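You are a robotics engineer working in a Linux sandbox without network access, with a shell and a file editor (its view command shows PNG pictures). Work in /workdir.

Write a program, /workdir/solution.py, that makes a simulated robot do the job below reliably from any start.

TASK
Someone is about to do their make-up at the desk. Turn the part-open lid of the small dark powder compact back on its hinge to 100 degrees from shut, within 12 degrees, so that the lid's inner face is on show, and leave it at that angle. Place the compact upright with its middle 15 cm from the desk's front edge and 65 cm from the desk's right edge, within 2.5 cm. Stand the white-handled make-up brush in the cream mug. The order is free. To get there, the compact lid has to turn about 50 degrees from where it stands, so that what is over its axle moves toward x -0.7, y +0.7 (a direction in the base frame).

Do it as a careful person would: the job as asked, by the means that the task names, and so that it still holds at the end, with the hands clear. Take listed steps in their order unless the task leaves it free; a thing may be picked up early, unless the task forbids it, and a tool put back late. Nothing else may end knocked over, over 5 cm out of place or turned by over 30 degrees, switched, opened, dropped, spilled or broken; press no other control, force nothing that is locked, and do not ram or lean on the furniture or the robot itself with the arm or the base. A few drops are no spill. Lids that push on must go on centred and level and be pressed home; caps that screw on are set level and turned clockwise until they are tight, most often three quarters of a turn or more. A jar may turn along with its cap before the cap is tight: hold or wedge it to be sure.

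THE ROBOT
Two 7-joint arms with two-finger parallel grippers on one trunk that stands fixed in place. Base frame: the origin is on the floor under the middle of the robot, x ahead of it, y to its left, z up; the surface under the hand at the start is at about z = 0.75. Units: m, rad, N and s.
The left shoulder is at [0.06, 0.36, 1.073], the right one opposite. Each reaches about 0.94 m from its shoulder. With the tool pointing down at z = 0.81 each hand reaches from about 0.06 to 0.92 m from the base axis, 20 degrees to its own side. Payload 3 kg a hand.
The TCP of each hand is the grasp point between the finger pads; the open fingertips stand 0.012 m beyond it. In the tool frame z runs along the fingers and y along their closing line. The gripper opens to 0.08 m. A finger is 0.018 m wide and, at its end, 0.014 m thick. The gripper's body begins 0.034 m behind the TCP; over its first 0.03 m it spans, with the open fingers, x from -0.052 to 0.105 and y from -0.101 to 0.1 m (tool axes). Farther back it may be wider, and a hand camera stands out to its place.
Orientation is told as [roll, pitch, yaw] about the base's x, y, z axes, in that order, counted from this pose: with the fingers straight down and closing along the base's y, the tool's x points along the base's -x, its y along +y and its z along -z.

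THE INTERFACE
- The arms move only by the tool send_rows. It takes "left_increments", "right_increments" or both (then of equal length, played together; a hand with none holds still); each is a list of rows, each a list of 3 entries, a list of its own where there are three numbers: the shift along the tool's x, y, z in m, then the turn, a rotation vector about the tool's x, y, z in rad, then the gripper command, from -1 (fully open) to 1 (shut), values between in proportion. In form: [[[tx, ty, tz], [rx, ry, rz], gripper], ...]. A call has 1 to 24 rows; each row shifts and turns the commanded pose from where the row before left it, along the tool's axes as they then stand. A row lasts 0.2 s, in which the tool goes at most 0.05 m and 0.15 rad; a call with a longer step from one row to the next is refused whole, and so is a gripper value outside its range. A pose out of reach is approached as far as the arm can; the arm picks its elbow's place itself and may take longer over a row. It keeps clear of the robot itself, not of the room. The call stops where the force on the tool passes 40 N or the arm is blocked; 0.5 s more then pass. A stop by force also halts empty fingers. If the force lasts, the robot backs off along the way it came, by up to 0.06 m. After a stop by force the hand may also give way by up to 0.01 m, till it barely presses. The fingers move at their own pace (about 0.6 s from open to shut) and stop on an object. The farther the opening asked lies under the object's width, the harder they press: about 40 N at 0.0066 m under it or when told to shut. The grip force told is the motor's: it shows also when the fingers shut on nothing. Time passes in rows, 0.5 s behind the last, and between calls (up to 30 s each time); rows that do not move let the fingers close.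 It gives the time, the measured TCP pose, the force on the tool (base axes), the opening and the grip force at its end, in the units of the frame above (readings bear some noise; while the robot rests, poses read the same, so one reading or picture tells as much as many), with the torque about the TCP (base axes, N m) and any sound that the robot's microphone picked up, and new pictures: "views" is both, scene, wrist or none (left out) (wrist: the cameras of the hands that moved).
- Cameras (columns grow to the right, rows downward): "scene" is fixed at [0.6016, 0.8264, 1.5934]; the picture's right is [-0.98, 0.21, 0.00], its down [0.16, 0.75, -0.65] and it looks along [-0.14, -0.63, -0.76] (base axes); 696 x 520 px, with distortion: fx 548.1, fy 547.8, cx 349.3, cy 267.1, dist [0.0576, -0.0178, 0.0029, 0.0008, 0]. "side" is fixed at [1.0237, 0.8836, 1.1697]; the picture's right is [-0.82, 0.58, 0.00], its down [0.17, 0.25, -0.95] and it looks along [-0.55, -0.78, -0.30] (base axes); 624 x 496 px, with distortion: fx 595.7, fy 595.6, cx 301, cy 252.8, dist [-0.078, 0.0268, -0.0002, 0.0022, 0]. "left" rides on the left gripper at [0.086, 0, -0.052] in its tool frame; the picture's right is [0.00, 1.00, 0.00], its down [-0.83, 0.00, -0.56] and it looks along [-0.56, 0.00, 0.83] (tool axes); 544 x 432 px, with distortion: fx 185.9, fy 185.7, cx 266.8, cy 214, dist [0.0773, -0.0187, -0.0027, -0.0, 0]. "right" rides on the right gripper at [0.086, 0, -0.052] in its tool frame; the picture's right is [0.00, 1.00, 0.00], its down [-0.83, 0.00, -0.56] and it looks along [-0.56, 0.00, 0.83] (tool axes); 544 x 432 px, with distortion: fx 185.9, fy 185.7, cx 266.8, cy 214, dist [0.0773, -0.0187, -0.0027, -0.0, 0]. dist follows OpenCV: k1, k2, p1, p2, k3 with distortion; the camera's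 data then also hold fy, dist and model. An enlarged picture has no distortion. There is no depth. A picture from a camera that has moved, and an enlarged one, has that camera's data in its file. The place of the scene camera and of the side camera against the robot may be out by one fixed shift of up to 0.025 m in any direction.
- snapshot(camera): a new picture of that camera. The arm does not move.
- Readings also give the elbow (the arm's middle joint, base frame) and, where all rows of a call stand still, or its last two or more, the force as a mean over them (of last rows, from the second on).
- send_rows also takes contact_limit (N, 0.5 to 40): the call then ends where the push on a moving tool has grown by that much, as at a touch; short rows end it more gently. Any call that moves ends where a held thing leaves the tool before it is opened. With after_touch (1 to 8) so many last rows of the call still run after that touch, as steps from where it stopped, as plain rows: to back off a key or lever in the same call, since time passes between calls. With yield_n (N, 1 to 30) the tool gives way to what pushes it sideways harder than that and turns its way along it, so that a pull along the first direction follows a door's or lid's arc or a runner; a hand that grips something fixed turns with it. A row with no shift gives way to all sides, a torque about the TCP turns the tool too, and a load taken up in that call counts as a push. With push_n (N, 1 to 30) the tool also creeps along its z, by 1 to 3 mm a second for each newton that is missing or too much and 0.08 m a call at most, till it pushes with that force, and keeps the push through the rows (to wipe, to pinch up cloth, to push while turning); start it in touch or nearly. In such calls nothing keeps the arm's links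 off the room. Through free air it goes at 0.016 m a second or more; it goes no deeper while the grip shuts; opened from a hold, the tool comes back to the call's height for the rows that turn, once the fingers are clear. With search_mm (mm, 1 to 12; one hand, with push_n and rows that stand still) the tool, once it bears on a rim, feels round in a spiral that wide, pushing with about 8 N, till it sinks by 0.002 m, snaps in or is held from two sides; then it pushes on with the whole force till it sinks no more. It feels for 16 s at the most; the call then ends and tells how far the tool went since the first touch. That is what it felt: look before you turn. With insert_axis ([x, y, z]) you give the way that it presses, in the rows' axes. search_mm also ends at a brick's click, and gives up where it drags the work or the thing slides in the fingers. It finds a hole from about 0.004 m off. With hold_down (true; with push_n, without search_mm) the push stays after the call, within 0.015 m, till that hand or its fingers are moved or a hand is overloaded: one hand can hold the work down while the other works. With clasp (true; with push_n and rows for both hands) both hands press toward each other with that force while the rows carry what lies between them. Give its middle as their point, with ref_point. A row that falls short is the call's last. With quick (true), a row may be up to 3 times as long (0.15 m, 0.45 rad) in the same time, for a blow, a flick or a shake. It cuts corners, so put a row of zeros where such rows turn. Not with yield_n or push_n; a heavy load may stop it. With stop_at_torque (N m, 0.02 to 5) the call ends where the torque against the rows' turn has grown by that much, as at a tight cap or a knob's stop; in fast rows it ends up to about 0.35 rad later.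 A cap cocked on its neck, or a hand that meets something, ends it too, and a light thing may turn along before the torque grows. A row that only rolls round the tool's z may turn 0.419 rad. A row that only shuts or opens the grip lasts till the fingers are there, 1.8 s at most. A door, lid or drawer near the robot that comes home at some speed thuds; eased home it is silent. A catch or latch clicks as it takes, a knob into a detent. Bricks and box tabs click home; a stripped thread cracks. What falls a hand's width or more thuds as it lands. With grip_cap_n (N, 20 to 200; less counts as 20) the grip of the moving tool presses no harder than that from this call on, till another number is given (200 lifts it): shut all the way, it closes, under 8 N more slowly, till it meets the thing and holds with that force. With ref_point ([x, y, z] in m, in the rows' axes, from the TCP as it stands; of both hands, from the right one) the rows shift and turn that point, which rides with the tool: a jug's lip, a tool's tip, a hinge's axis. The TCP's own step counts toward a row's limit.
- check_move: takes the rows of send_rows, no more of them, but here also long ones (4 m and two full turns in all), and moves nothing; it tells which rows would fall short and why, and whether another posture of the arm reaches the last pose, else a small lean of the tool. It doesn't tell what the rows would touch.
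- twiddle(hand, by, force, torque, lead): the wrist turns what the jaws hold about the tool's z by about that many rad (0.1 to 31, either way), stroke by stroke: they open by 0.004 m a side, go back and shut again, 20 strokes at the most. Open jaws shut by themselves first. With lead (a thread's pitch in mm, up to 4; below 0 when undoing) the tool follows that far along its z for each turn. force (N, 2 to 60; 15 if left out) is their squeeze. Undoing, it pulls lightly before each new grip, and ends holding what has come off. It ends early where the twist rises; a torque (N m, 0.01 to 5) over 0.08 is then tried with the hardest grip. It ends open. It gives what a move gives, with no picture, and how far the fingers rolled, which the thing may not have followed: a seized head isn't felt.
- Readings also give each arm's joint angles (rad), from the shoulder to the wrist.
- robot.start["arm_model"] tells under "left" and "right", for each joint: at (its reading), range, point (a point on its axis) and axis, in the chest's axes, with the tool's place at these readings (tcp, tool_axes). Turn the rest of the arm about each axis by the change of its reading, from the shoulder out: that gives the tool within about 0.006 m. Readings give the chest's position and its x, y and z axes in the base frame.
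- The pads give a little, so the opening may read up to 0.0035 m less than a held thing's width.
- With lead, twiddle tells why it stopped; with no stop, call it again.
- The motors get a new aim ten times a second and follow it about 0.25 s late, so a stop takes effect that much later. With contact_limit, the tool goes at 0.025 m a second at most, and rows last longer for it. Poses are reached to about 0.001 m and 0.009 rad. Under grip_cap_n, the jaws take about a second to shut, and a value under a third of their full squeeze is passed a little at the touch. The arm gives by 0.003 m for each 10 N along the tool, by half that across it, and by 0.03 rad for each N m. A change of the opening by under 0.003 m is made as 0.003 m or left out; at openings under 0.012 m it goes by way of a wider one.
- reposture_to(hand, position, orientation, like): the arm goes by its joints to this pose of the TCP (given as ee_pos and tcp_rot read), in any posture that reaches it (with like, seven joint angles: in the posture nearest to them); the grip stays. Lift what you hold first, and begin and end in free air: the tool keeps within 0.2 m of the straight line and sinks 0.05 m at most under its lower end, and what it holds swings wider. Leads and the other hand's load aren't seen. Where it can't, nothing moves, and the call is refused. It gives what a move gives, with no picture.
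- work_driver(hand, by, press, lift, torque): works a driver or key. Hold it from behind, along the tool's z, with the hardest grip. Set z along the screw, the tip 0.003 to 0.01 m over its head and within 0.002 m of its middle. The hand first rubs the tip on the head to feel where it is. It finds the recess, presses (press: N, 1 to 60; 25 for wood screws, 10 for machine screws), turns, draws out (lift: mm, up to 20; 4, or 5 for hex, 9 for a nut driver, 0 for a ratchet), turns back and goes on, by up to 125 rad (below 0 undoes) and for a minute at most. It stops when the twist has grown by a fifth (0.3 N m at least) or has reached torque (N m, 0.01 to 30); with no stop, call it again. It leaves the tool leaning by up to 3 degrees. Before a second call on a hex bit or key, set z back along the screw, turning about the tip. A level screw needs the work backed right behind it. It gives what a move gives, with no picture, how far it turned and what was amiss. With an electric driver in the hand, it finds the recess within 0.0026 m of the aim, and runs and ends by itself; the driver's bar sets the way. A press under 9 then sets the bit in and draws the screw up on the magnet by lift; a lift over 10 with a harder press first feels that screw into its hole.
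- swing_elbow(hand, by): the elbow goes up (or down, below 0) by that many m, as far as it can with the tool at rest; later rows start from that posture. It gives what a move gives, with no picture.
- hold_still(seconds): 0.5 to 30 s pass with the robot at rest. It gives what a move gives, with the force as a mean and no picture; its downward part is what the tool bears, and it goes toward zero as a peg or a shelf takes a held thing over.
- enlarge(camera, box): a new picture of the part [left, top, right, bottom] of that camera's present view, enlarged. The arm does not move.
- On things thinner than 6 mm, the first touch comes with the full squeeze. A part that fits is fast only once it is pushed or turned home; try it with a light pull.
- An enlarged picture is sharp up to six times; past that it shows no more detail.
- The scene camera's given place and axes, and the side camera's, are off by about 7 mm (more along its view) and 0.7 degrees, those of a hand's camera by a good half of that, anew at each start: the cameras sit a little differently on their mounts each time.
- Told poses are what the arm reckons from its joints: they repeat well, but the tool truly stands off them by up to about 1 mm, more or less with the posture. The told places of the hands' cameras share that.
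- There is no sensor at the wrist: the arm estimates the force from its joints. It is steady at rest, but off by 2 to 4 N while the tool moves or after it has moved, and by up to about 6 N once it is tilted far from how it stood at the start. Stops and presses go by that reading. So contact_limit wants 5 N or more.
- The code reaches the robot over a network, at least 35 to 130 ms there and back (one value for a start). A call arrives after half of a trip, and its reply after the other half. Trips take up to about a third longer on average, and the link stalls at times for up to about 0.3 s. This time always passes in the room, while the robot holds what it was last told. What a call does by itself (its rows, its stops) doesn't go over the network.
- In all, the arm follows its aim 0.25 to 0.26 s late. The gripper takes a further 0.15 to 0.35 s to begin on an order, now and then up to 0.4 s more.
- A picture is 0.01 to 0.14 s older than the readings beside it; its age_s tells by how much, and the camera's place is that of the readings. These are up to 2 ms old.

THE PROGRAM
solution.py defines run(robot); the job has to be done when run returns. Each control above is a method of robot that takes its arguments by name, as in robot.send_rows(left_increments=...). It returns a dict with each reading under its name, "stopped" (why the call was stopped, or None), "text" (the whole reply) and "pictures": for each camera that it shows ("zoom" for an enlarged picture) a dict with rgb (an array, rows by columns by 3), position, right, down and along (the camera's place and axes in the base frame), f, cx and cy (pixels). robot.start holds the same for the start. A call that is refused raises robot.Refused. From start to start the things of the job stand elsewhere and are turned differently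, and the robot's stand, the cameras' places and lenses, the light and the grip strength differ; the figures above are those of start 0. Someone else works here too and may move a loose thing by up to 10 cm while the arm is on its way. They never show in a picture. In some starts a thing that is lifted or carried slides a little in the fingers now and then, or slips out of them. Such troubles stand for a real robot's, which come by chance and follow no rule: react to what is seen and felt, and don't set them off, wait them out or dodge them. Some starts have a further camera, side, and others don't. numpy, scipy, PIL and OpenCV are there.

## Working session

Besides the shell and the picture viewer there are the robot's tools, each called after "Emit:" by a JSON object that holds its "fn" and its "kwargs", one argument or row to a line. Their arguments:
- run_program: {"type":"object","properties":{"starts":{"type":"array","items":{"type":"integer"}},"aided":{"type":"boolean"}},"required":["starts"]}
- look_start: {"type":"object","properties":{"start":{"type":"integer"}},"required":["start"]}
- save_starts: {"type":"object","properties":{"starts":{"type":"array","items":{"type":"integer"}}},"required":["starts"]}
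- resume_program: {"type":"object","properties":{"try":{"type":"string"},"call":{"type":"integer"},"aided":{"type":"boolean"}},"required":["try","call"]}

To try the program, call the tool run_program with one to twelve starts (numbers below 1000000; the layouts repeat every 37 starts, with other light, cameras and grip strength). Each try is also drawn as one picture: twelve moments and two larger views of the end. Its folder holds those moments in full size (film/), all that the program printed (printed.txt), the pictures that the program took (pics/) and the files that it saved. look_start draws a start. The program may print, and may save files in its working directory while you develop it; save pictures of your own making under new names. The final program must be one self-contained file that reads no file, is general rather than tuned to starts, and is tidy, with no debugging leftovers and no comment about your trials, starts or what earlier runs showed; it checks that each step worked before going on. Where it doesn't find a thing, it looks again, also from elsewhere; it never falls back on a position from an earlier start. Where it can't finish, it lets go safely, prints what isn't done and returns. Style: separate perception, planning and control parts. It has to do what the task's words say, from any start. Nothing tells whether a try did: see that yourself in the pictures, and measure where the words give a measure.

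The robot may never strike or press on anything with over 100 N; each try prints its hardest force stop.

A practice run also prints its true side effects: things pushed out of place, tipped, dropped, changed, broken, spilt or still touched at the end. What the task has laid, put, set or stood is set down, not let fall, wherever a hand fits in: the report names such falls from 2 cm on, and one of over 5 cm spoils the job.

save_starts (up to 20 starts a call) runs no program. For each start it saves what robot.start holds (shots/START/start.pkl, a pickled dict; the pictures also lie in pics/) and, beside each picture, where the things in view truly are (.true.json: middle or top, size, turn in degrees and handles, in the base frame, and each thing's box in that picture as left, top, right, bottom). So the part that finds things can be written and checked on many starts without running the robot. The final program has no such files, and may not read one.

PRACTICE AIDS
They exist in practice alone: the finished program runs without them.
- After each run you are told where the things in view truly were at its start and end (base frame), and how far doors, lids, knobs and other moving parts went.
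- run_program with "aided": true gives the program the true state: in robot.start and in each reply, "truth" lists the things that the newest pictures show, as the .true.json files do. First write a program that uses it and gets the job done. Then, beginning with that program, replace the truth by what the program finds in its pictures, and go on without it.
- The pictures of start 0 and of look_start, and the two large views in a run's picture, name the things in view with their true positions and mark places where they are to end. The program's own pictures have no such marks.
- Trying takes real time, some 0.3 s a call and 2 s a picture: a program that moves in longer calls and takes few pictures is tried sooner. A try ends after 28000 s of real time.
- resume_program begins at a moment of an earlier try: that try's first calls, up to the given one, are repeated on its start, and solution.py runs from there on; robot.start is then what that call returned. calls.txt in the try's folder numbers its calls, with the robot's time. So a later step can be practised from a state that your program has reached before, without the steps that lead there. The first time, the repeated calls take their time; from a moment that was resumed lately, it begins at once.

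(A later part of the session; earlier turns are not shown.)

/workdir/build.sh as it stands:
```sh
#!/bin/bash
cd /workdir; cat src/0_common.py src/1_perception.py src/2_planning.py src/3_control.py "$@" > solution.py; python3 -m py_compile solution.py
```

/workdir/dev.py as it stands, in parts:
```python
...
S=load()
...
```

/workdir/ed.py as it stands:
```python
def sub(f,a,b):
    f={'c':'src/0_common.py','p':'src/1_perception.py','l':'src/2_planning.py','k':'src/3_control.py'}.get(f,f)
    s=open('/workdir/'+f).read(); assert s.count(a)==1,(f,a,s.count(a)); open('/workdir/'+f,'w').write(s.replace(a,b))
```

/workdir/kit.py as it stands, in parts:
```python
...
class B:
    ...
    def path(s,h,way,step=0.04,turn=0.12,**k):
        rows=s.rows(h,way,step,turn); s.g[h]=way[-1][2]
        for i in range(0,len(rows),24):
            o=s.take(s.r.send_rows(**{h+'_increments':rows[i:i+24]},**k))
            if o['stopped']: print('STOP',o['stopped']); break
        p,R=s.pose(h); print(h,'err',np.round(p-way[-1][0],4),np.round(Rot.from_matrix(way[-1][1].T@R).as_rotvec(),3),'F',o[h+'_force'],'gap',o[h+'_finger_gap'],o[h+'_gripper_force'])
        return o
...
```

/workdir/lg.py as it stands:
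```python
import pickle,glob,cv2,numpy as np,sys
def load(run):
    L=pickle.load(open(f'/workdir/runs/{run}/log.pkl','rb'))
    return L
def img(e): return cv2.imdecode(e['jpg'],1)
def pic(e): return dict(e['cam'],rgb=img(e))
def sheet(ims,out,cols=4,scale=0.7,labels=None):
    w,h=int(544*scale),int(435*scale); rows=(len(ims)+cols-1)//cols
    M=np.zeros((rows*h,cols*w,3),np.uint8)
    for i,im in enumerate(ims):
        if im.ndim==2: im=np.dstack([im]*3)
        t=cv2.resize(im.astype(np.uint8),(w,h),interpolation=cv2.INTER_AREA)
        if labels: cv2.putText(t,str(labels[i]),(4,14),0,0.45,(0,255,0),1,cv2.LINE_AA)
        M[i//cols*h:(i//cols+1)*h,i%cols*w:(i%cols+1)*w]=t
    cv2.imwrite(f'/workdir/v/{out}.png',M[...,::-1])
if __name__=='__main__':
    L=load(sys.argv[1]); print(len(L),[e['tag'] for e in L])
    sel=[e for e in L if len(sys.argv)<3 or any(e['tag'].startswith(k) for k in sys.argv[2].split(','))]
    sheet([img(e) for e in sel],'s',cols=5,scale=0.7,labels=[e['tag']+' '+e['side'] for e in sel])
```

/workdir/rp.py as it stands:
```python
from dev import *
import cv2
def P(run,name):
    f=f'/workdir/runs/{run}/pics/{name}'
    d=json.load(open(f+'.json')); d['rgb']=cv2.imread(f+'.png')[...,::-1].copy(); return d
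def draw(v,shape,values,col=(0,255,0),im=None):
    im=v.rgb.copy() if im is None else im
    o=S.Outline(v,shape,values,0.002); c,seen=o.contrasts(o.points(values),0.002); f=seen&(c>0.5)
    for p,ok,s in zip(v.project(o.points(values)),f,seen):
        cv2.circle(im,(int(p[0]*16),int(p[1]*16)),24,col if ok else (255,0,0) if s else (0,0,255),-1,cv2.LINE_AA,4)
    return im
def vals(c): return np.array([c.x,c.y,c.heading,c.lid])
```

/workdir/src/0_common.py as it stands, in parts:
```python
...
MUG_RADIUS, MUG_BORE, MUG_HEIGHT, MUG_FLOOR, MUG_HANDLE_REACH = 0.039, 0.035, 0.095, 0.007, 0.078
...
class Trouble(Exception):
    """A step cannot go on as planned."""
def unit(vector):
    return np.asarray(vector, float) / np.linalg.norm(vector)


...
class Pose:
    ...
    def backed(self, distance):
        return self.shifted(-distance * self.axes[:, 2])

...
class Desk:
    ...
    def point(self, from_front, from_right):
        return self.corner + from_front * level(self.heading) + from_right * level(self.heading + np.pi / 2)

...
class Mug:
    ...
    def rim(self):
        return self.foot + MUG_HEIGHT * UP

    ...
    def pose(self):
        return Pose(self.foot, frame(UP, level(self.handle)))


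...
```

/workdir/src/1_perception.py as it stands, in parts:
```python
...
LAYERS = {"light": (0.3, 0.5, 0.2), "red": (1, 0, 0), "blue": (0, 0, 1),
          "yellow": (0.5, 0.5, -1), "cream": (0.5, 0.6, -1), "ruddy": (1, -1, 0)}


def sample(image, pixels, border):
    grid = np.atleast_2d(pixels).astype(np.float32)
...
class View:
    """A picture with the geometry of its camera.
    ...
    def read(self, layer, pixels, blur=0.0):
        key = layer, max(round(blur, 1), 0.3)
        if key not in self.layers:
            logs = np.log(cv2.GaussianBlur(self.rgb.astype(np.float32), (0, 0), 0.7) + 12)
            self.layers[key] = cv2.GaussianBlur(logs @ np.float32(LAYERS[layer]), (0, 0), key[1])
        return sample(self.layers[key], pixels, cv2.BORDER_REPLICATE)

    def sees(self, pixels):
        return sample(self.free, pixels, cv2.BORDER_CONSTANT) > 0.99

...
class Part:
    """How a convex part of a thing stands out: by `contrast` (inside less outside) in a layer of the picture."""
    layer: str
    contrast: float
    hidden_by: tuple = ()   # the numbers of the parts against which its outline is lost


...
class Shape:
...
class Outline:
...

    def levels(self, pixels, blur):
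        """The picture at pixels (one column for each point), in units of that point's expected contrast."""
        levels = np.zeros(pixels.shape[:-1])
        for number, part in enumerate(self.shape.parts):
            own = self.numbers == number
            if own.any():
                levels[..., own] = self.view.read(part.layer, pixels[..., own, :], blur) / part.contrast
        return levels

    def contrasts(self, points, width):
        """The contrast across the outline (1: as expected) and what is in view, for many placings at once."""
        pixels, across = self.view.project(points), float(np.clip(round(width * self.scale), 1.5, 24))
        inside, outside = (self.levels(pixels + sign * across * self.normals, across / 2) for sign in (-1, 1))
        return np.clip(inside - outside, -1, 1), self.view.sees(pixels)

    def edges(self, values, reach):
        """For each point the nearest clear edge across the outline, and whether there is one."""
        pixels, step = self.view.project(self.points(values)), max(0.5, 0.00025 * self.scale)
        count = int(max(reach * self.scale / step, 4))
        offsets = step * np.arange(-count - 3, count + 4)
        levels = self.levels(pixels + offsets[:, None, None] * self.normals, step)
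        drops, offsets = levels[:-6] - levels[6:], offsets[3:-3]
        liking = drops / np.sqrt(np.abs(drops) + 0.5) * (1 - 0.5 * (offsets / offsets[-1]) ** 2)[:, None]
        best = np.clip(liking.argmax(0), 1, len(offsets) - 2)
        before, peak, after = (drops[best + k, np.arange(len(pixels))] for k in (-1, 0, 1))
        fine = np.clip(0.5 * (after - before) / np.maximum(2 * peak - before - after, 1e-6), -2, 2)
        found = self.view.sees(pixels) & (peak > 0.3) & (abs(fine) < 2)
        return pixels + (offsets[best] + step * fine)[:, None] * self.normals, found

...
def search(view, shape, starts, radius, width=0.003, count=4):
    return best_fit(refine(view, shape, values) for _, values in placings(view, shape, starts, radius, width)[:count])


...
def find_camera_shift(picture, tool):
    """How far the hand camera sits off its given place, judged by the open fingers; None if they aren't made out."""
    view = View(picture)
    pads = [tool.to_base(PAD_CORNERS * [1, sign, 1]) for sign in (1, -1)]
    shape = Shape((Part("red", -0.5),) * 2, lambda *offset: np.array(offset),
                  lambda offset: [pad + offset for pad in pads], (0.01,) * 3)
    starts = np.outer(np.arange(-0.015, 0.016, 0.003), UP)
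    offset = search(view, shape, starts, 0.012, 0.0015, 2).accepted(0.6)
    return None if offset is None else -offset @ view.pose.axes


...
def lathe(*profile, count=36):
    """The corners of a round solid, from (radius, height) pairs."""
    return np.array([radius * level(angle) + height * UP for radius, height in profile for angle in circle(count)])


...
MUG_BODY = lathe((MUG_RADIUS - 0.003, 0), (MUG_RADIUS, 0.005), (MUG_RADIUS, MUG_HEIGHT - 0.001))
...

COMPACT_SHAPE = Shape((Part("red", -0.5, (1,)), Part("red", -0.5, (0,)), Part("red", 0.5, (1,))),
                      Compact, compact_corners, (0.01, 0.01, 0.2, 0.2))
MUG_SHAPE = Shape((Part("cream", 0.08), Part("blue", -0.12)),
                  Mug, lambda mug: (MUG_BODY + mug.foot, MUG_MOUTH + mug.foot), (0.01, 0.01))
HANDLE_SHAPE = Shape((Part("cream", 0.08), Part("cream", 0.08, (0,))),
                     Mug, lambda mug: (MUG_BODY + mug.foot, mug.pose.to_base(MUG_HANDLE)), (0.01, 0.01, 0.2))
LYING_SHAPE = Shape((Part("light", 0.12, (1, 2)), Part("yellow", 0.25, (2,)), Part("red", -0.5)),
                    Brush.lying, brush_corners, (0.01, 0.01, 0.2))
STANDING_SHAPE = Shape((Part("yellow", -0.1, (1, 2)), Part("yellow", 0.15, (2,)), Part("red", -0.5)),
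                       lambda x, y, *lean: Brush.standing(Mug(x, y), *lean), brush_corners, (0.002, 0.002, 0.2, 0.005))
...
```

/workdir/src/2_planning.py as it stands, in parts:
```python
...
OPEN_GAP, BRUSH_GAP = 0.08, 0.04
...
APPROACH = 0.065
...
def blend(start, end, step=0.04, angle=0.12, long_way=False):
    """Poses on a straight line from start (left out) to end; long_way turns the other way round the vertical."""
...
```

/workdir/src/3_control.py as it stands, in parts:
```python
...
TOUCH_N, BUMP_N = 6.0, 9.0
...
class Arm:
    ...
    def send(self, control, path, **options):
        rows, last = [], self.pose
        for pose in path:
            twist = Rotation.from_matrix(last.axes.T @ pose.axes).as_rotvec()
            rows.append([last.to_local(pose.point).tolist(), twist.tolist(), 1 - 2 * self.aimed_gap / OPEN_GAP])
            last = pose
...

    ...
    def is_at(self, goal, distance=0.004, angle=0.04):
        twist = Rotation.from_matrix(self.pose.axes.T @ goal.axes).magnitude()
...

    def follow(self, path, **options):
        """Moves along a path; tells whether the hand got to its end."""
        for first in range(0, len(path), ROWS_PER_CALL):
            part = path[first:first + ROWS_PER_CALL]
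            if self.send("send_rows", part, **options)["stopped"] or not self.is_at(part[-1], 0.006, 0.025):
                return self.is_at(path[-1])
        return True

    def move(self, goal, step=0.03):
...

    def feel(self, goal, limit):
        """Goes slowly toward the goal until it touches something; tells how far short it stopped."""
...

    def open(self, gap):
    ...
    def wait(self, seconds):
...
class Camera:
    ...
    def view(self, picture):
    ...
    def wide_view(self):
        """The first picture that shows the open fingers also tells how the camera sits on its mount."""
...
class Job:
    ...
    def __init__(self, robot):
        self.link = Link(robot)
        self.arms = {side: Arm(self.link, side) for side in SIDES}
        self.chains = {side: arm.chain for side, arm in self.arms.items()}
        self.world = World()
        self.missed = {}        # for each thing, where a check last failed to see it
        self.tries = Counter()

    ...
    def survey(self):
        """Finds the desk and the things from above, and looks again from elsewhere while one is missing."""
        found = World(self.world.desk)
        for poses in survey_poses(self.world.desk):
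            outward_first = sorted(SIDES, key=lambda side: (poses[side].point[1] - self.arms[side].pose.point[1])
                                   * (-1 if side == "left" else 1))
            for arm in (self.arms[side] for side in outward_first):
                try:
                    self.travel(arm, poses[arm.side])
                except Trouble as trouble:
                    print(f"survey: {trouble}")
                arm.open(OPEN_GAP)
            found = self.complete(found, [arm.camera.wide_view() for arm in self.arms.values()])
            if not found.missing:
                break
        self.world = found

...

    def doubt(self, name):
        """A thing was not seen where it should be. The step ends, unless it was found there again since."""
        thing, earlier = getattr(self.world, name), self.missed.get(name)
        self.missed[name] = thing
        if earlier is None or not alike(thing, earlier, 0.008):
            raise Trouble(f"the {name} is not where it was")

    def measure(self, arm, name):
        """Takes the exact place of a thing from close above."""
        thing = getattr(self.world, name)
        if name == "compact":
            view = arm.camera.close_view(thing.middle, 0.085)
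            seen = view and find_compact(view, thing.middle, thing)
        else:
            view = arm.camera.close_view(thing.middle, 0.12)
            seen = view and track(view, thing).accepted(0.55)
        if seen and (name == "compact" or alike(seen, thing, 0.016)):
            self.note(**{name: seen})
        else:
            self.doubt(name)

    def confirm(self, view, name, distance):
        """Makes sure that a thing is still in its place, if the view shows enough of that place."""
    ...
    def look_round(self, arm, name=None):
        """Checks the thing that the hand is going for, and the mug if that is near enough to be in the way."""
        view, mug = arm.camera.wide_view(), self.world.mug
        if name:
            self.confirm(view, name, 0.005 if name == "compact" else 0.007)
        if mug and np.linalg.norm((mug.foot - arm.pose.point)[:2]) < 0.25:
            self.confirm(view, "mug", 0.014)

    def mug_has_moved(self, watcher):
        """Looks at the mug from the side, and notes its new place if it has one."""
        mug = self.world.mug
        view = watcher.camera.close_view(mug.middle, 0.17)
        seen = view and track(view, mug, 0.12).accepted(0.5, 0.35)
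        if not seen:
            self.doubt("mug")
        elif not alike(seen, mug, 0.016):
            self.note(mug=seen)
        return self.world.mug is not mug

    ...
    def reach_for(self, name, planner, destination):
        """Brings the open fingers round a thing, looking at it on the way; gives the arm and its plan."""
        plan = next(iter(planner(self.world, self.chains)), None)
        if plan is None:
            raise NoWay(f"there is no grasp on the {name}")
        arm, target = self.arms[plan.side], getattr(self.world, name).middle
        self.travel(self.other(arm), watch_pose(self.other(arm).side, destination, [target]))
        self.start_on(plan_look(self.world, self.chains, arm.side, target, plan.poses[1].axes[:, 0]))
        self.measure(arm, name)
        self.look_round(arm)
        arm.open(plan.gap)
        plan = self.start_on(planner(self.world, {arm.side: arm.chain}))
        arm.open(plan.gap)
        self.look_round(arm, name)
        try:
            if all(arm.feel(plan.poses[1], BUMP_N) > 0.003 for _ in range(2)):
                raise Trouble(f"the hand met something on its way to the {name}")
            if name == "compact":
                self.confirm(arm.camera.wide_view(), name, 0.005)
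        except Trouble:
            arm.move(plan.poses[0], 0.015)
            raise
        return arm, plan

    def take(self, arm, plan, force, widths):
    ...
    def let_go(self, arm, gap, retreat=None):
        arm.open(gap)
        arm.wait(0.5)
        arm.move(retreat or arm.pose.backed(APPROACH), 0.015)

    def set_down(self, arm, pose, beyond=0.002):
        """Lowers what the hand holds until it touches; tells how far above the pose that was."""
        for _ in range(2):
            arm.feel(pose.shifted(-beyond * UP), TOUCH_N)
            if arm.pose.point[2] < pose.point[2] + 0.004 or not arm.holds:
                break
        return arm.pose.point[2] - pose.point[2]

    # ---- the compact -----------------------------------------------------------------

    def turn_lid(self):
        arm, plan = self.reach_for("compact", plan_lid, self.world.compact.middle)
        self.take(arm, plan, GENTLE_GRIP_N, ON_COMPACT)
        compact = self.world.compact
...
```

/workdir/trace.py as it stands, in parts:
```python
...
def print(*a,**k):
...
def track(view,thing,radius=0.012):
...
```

```bash
cd /workdir && cat >> rp.py <<'E'
def pics_at(run,calls):
    """pictures of the given call numbers (calls.txt numbering)"""
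    rows=[l.split() for l in open(f'/workdir/runs/{run}/calls.txt')]
    shots=[int(r[0]) for r in rows if len(r)>3 and r[3] in('snapshot','enlarge')]
    files=sorted((f[:-4] for f in os.listdir(f'/workdir/runs/{run}/pics') if f.endswith('.png') and not f.startswith('000')),key=lambda n:int(n.split('_')[0]))
    assert len(shots)==len(files),(len(shots),len(files))
    m=dict(zip(shots,files)); return [P(run,m[c]) for c in calls]
def show(items,cols=4,scale=0.8):
    from lg import sheet
    ims=[];lab=[]
    for run,calls in items:
        for c,p in zip(calls,pics_at(run,calls)): ims.append(p['rgb']); lab.append(f'{run} {c}')
    sheet(ims,'s',cols=cols,scale=scale,labels=lab)
E
python3 -c "
from rp import *
show([('015_start29',[22,68,111]),('014_start17',[23]),('014_start26',[25]),('015_start33',[39,73]),('015_start30',[117])])"
```

```text
(no output)
```

View /workdir/v/s.png

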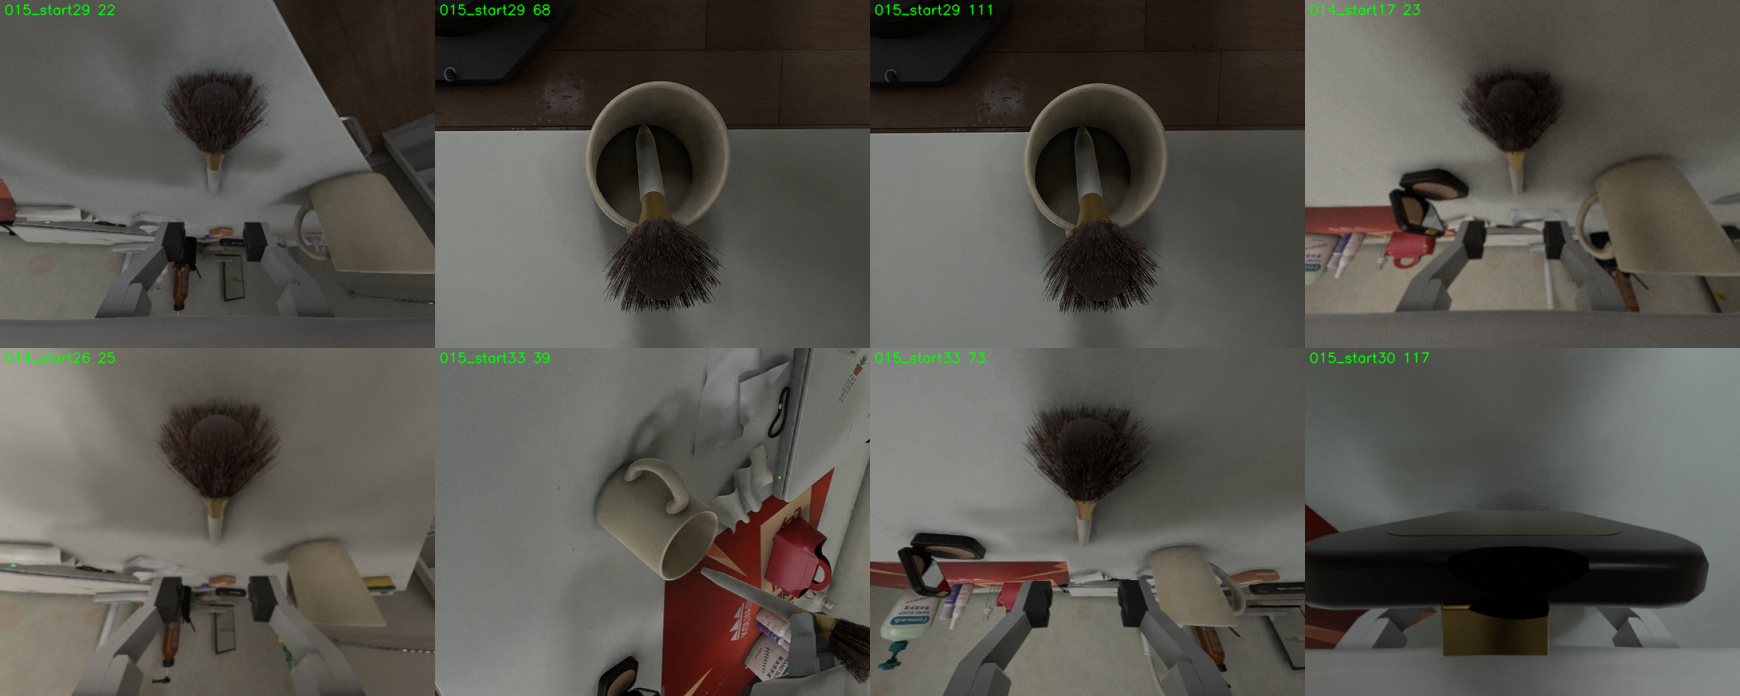

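```bash
cd /workdir && python3 - <<'E'
from ed import sub
sub('p','''    """How a convex part of a thing stands out: by `contrast` (inside less outside) in a layer of the picture."""
    layer: str
    contrast: float
    hidden_by: tuple = ()   # the numbers of the parts against which its outline is lost
''','''    """How a convex part of a thing stands out."""
    contrasts: dict         # inside less outside in layers of the picture; any one of them will do
    hidden_by: tuple = ()   # the numbers of the parts against which its outline is lost
''')
sub('p','''    def levels(self, pixels, blur):
        """The picture at pixels (one column for each point), in units of that point's expected contrast."""
        levels = np.zeros(pixels.shape[:-1])
        for number, part in enumerate(self.shape.parts):
            own = self.numbers == number
            if own.any():
                levels[..., own] = self.view.read(part.layer, pixels[..., own, :], blur) / part.contrast
        return levels
''','''    def drops(self, pixels, across, blur):
        """The contrast (1: as expected) across the outline at pixels, given as one column for each point."""
        drops = np.full(pixels.shape[:-1], -np.inf)
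        for number, part in enumerate(self.shape.parts):
            own = self.numbers == number
            for layer, contrast in part.contrasts.items() if own.any() else ():
                inside, outside = (self.view.read(layer, pixels[..., own, :] + offset * self.normals[own], blur)
                                   for offset in (-across, across))
                drops[..., own] = np.maximum(drops[..., own], (inside - outside) / contrast)
        return drops
''')
sub('p','''        inside, outside = (self.levels(pixels + sign * across * self.normals, across / 2) for sign in (-1, 1))
        return np.clip(inside - outside, -1, 1), self.view.sees(pixels)
''','''        return np.clip(self.drops(pixels, across, across / 2), -1, 1), self.view.sees(pixels)
''')
sub('p','''        offsets = step * np.arange(-count - 3, count + 4)
        levels = self.levels(pixels + offsets[:, None, None] * self.normals, step)
        drops, offsets = levels[:-6] - levels[6:], offsets[3:-3]
''','''        offsets = step * np.arange(-count, count + 1)
        drops = self.drops(pixels + offsets[:, None, None] * self.normals, 3 * step, step)
''')
sub('p','''shape = Shape((Part("red", -0.5),) * 2,''','''shape = Shape((Part(DARK),) * 2,''')
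sub('p','''COMPACT_SHAPE = Shape((Part("red", -0.5, (1,)), Part("red", -0.5, (0,)), Part("red", 0.5, (1,))),''',
'''COMPACT_SHAPE = Shape((Part(DARK, (1,)), Part(DARK, (0,)), Part({"red": 0.5}, (1,))),''')
sub('p','''MUG_SHAPE = Shape((Part("cream", 0.08), Part("blue", -0.12)),''','''MUG_SHAPE = Shape((Part(CREAM), Part({"blue": -0.12})),''')
sub('p','''HANDLE_SHAPE = Shape((Part("cream", 0.08), Part("cream", 0.08, (0,))),''','''HANDLE_SHAPE = Shape((Part(CREAM), Part(CREAM, (0,))),''')
sub('p','''Shape((Part("light", 0.12, (1, 2)), Part("yellow", 0.25, (2,)), Part("red", -0.5)),''','''Shape((Part({"light": 0.12}, (1, 2)), Part({"yellow": 0.25}, (2,)), Part(DARK)),''')
sub('p','''Shape((Part("yellow", -0.1, (1, 2)), Part("yellow", 0.15, (2,)), Part("red", -0.5)),''','''Shape((Part({"yellow": -0.1}, (1, 2)), Part({"yellow": 0.15}, (2,)), Part(DARK)),''')
sub('p','''"ruddy": (1, -1, 0)}
''','''"ruddy": (1, -1, 0)}
DARK = {"red": -0.5}
CREAM = {"cream": 0.08, "light": 0.7}       # yellower than the desk, and lighter than what lies beyond it
''')
# control
sub('k','''            if self.send("send_rows", part, **options)["stopped"] or not self.is_at(part[-1], 0.006, 0.025):
                return self.is_at(path[-1])
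        return True
''','''            stopped = self.send("send_rows", part, **options)["stopped"]
            if stopped and self.holds:
                self.wait(0.6)      # fingers that have lost their hold need time to shut
            if stopped or not self.is_at(part[-1], 0.006, 0.025):
                return self.is_at(path[-1])
        return True
''')
sub('k','''            if all(arm.feel(plan.poses[1], BUMP_N) > 0.003 for _ in range(2)):
                raise Trouble(f"the hand met something on its way to the {name}")
            if name == "compact":
                self.confirm(arm.camera.wide_view(), name, 0.005)
        except Trouble:
            arm.move(plan.poses[0], 0.015)
            raise
        return arm, plan
''','''            for _ in range(2):
                short = arm.feel(plan.poses[1], BUMP_N)
                if name == "compact":
                    self.confirm(arm.camera.wide_view(), name, 0.005, "last")
                if short < 0.003:
                    return arm, plan
            raise Trouble(f"the hand met something on its way to the {name}")
        except Trouble:
            arm.move(plan.poses[0], 0.015)
            raise
''')
sub('k','''        arm.open(gap)
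        arm.wait(0.5)
        arm.move(retreat or arm.pose.backed(APPROACH), 0.015)
''','''        """Opens the fingers and backs off; fingers that are shut on nothing open only once they are clear."""
        if arm.holds:
            arm.open(gap)
            arm.wait(0.5)
        arm.follow(blend(arm.pose, retreat or arm.pose.backed(APPROACH), 0.015))
        arm.open(gap)
''')
sub('k','''                arm.open(OPEN_GAP)
                arm.wait(0.5)
                arm.follow(blend(arm.pose, arm.pose.backed(APPROACH), 0.015))
''','''                self.let_go(arm, OPEN_GAP)
''')
sub('k','''    def doubt(self, name):
        """A thing was not seen where it should be. The step ends, unless it was found there again since."""
        thing, earlier = getattr(self.world, name), self.missed.get(name)
        self.missed[name] = thing
''','''    def doubt(self, name, check):
        """A check missed a thing. The step ends, unless the thing was found in that place again since."""
        thing, earlier = getattr(self.world, name), self.missed.get((name, check))
        self.missed[name, check] = thing
''')
sub('k','''            self.doubt(name)

    def confirm(self, view, name, distance):''','''            self.doubt(name, "above")

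    def confirm(self, view, name, distance, check):''')
sub('k','''                self.doubt(name)

    def look_round''','''                self.doubt(name, check)

    def look_round''')
sub('k','''0.005 if name == "compact" else 0.007)''','''0.005 if name == "compact" else 0.007, "near")''')
sub('k','''self.confirm(view, "mug", 0.014)''','''self.confirm(view, "mug", 0.014, "beside" if name else "above")''')
sub('k','''            self.doubt("mug")''','''            self.doubt("mug", "side")''')
sub('k','''# for each thing, where a check last failed to see it''','''# for each thing and check, where the check last failed to see the thing''')
E
cat >> trace.py <<'E'
import pickle as _p
_D=[]; _depth=[0]
def _plain(a):
    if isinstance(a,(Compact,Mug,Brush)): return (type(a).__name__,dict(vars(a)))
    return a
_V=View.__init__
def vinit(self,picture,shift=(0.,0.,0.),blockers=()):
    _V(self,picture,shift,blockers); self.src=({k:v for k,v in picture.items() if k!='rgb'},shift)
View.__init__=vinit
def _dump(name):
    f=globals()[name]
    def g(view,*a):
        r=f(view,*a)
        _D.append(dict(fn=name,call=_CL[1],jpg=cv2.imencode('.jpg',view.rgb,[1,97])[1],free=cv2.imencode('.png',(view.free*255).astype(np.uint8))[1],src=view.src,args=[_plain(x) for x in a],truth=dict(TR),
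                       res=_plain(r.thing if isinstance(r,Fit) else r)))
        return r
    globals()[name]=g
for _n in('find_mug','find_compact','find_lying_brush','find_standing_brush','track'): _dump(_n)
_run=run
def run(robot):
    try: _run(robot)
    finally: _p.dump(_D,open('views.pkl','wb'))
E
./build.sh trace.py
cat > /tmp/a.py <<'E'
import sys; sys.path.insert(0,'/workdir')
from rp import *
from lg import sheet
cases=[('015_start29',22,(0.471,0.3055)),('015_start29',68,(0.471,0.3055)),('014_start17',23,(0.7485,0.251)),('014_start26',25,(0.6535,0.319)),('015_start33',39,(0.779,0.101)),('015_start33',73,(0.779,0.101))]
ims=[];lab=[]
for run,c,xy in cases:
    v=S.View(pics_at(run,[c])[0]); f=S.track(v,S.Mug(*xy)); print(run,c,f)
    ims.append(draw(v,S.MUG_SHAPE,np.array([f.thing.x,f.thing.y]))); lab.append(f'{f.match:.2f}')
sheet(ims,'s',cols=3,scale=0.9,labels=lab)
E
python3 /tmp/a.py
```

```text
015_start29 22 Fit(thing=Mug(x=np.float64(0.47404678600595035), y=np.float64(0.31109169096579764), handle=None), match=np.float64(0.43195672280022074), in_view=np.float64(0.9256198347107438), merit=np.float64(10.737458860874181))
015_start29 68 Fit(thing=Mug(x=np.float64(0.467006479386775), y=np.float64(0.3044281868105057), handle=None), match=np.float64(0.8799121409439438), in_view=np.float64(1.0), merit=np.float64(132.93566304147242))
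014_start17 23 Fit(thing=Mug(x=np.float64(0.7544025837351223), y=np.float64(0.24886241321127314), handle=None), match=np.float64(0.40408139977529), in_view=np.float64(0.9719887955182073), merit=np.float64(1.4162457220256393))
014_start26 25 Fit(thing=Mug(x=np.float64(0.6493215623649776), y=np.float64(0.33130609397574373), handle=None), match=np.float64(0.3525117328048709), in_view=np.float64(1.0), merit=np.float64(-15.528663372807188))
015_start33 39 Fit(thing=Mug(x=np.float64(0.7761868307309812), y=np.float64(0.0993322059264935), handle=None), match=np.float64(0.646840409242681), in_view=np.float64(1.0), merit=np.float64(63.931665993854395))
015_start33 73 Fit(thing=Mug(x=np.float64(0.7937281003248882), y=np.float64(0.12108972370368845), handle=None), match=np.float64(0.23484380685236692), in_view=np.float64(1.0), merit=np.float64(-52.51966942094731))
```

View /workdir/v/s.png

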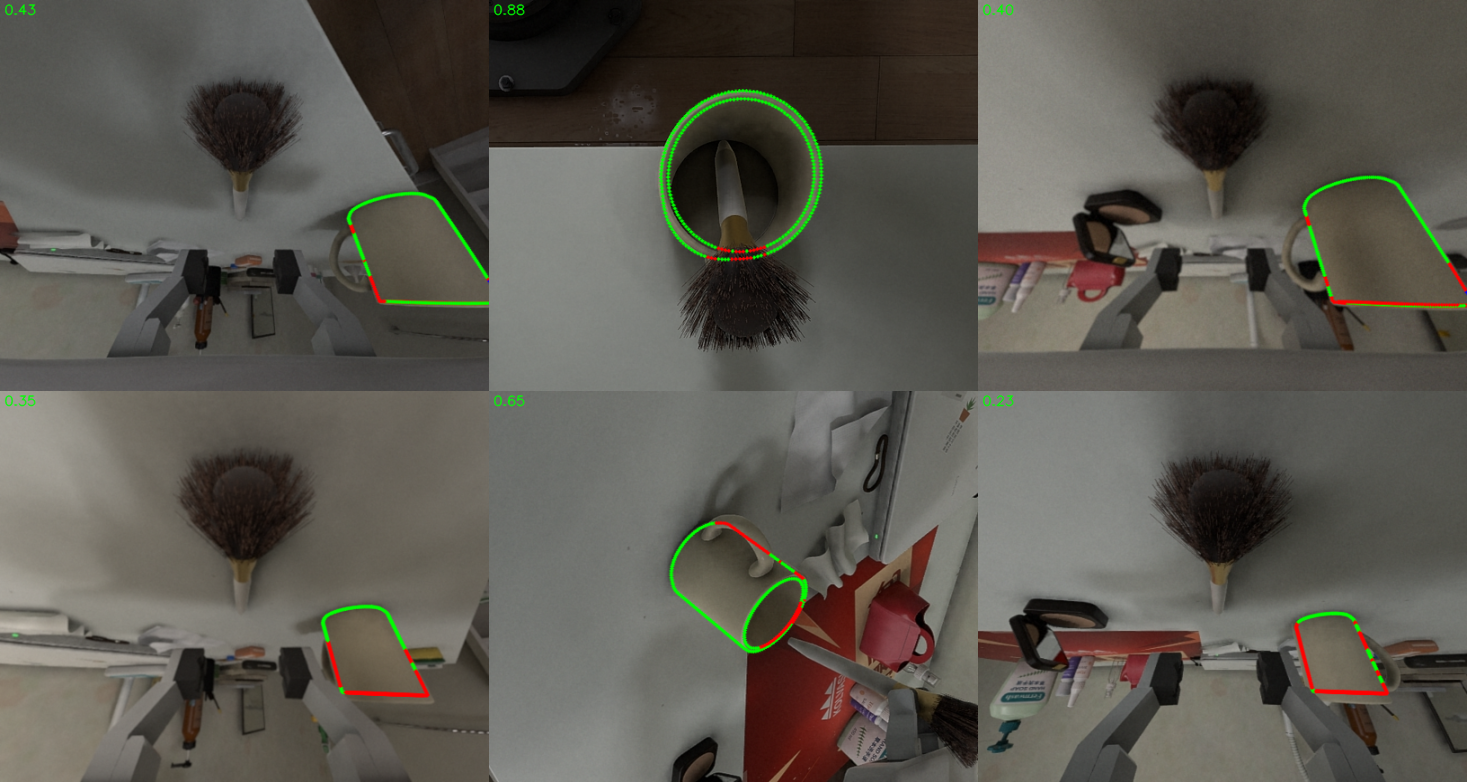

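```bash
cd /workdir && python3 - <<'E'
from ed import sub
sub('p','''keep = rim[side] + share[:, None] * sides[side], np.ones(count, bool)''','''keep = rim[side] + share[:, None] * sides[side], np.full(count, bool(part.contrasts))''')
sub('p','''# inside less outside in layers of the picture; any one of them will do''','''# inside less outside in layers of the picture, any one of which will do; or none''')
sub('p','''MUG_HANDLE = ''','''MUG_TOP = lathe((MUG_RADIUS + 0.004, 0.055), (MUG_RADIUS + 0.004, MUG_HEIGHT + 0.004))
MUG_HANDLE = ''')
sub('p','''HANDLE_SHAPE = ''','''MUG_FOOT_SHAPE = Shape((Part(CREAM, (1,)), Part({})),
                       Mug, lambda mug: (MUG_BODY + mug.foot, MUG_TOP + mug.foot), (0.01, 0.01))
HANDLE_SHAPE = ''')
sub('p','''        return search(view, MUG_SHAPE, [(thing.x, thing.y)], radius)''','''        sees_mouth = unit(view.pose.point - thing.rim)[2] > 0.3
        return search(view, MUG_SHAPE if sees_mouth else MUG_FOOT_SHAPE, [(thing.x, thing.y)], radius)''')
E
python3 /tmp/a.py | cut -c1-200; ./build.sh trace.py
```

```text
015_start29 22 Fit(thing=Mug(x=np.float64(0.47421289138708833), y=np.float64(0.31130708251197653), handle=None), match=np.float64(0.919955356253518), in_view=np.float64(1.0), merit=np.float64(56.15517
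015_start29 68 Fit(thing=Mug(x=np.float64(0.467006479386775), y=np.float64(0.3044281868105057), handle=None), match=np.float64(0.8799121409439438), in_view=np.float64(1.0), merit=np.float64(132.935663
014_start17 23 Fit(thing=Mug(x=np.float64(0.7547388343456998), y=np.float64(0.24909287041882824), handle=None), match=np.float64(0.8137766210471883), in_view=np.float64(1.0), merit=np.float64(42.20521
014_start26 25 Fit(thing=Mug(x=np.float64(0.6493576185569185), y=np.float64(0.33144644039304416), handle=None), match=np.float64(0.8717691582791945), in_view=np.float64(1.0), merit=np.float64(48.12045
015_start33 39 Fit(thing=Mug(x=np.float64(0.7761868307309812), y=np.float64(0.0993322059264935), handle=None), match=np.float64(0.646840409242681), in_view=np.float64(1.0), merit=np.float64(63.9316659
015_start33 73 Fit(thing=Mug(x=np.float64(0.7968329320849852), y=np.float64(0.11515004293822831), handle=None), match=np.float64(0.6194654413231528), in_view=np.float64(1.0), merit=np.float64(22.16600
```

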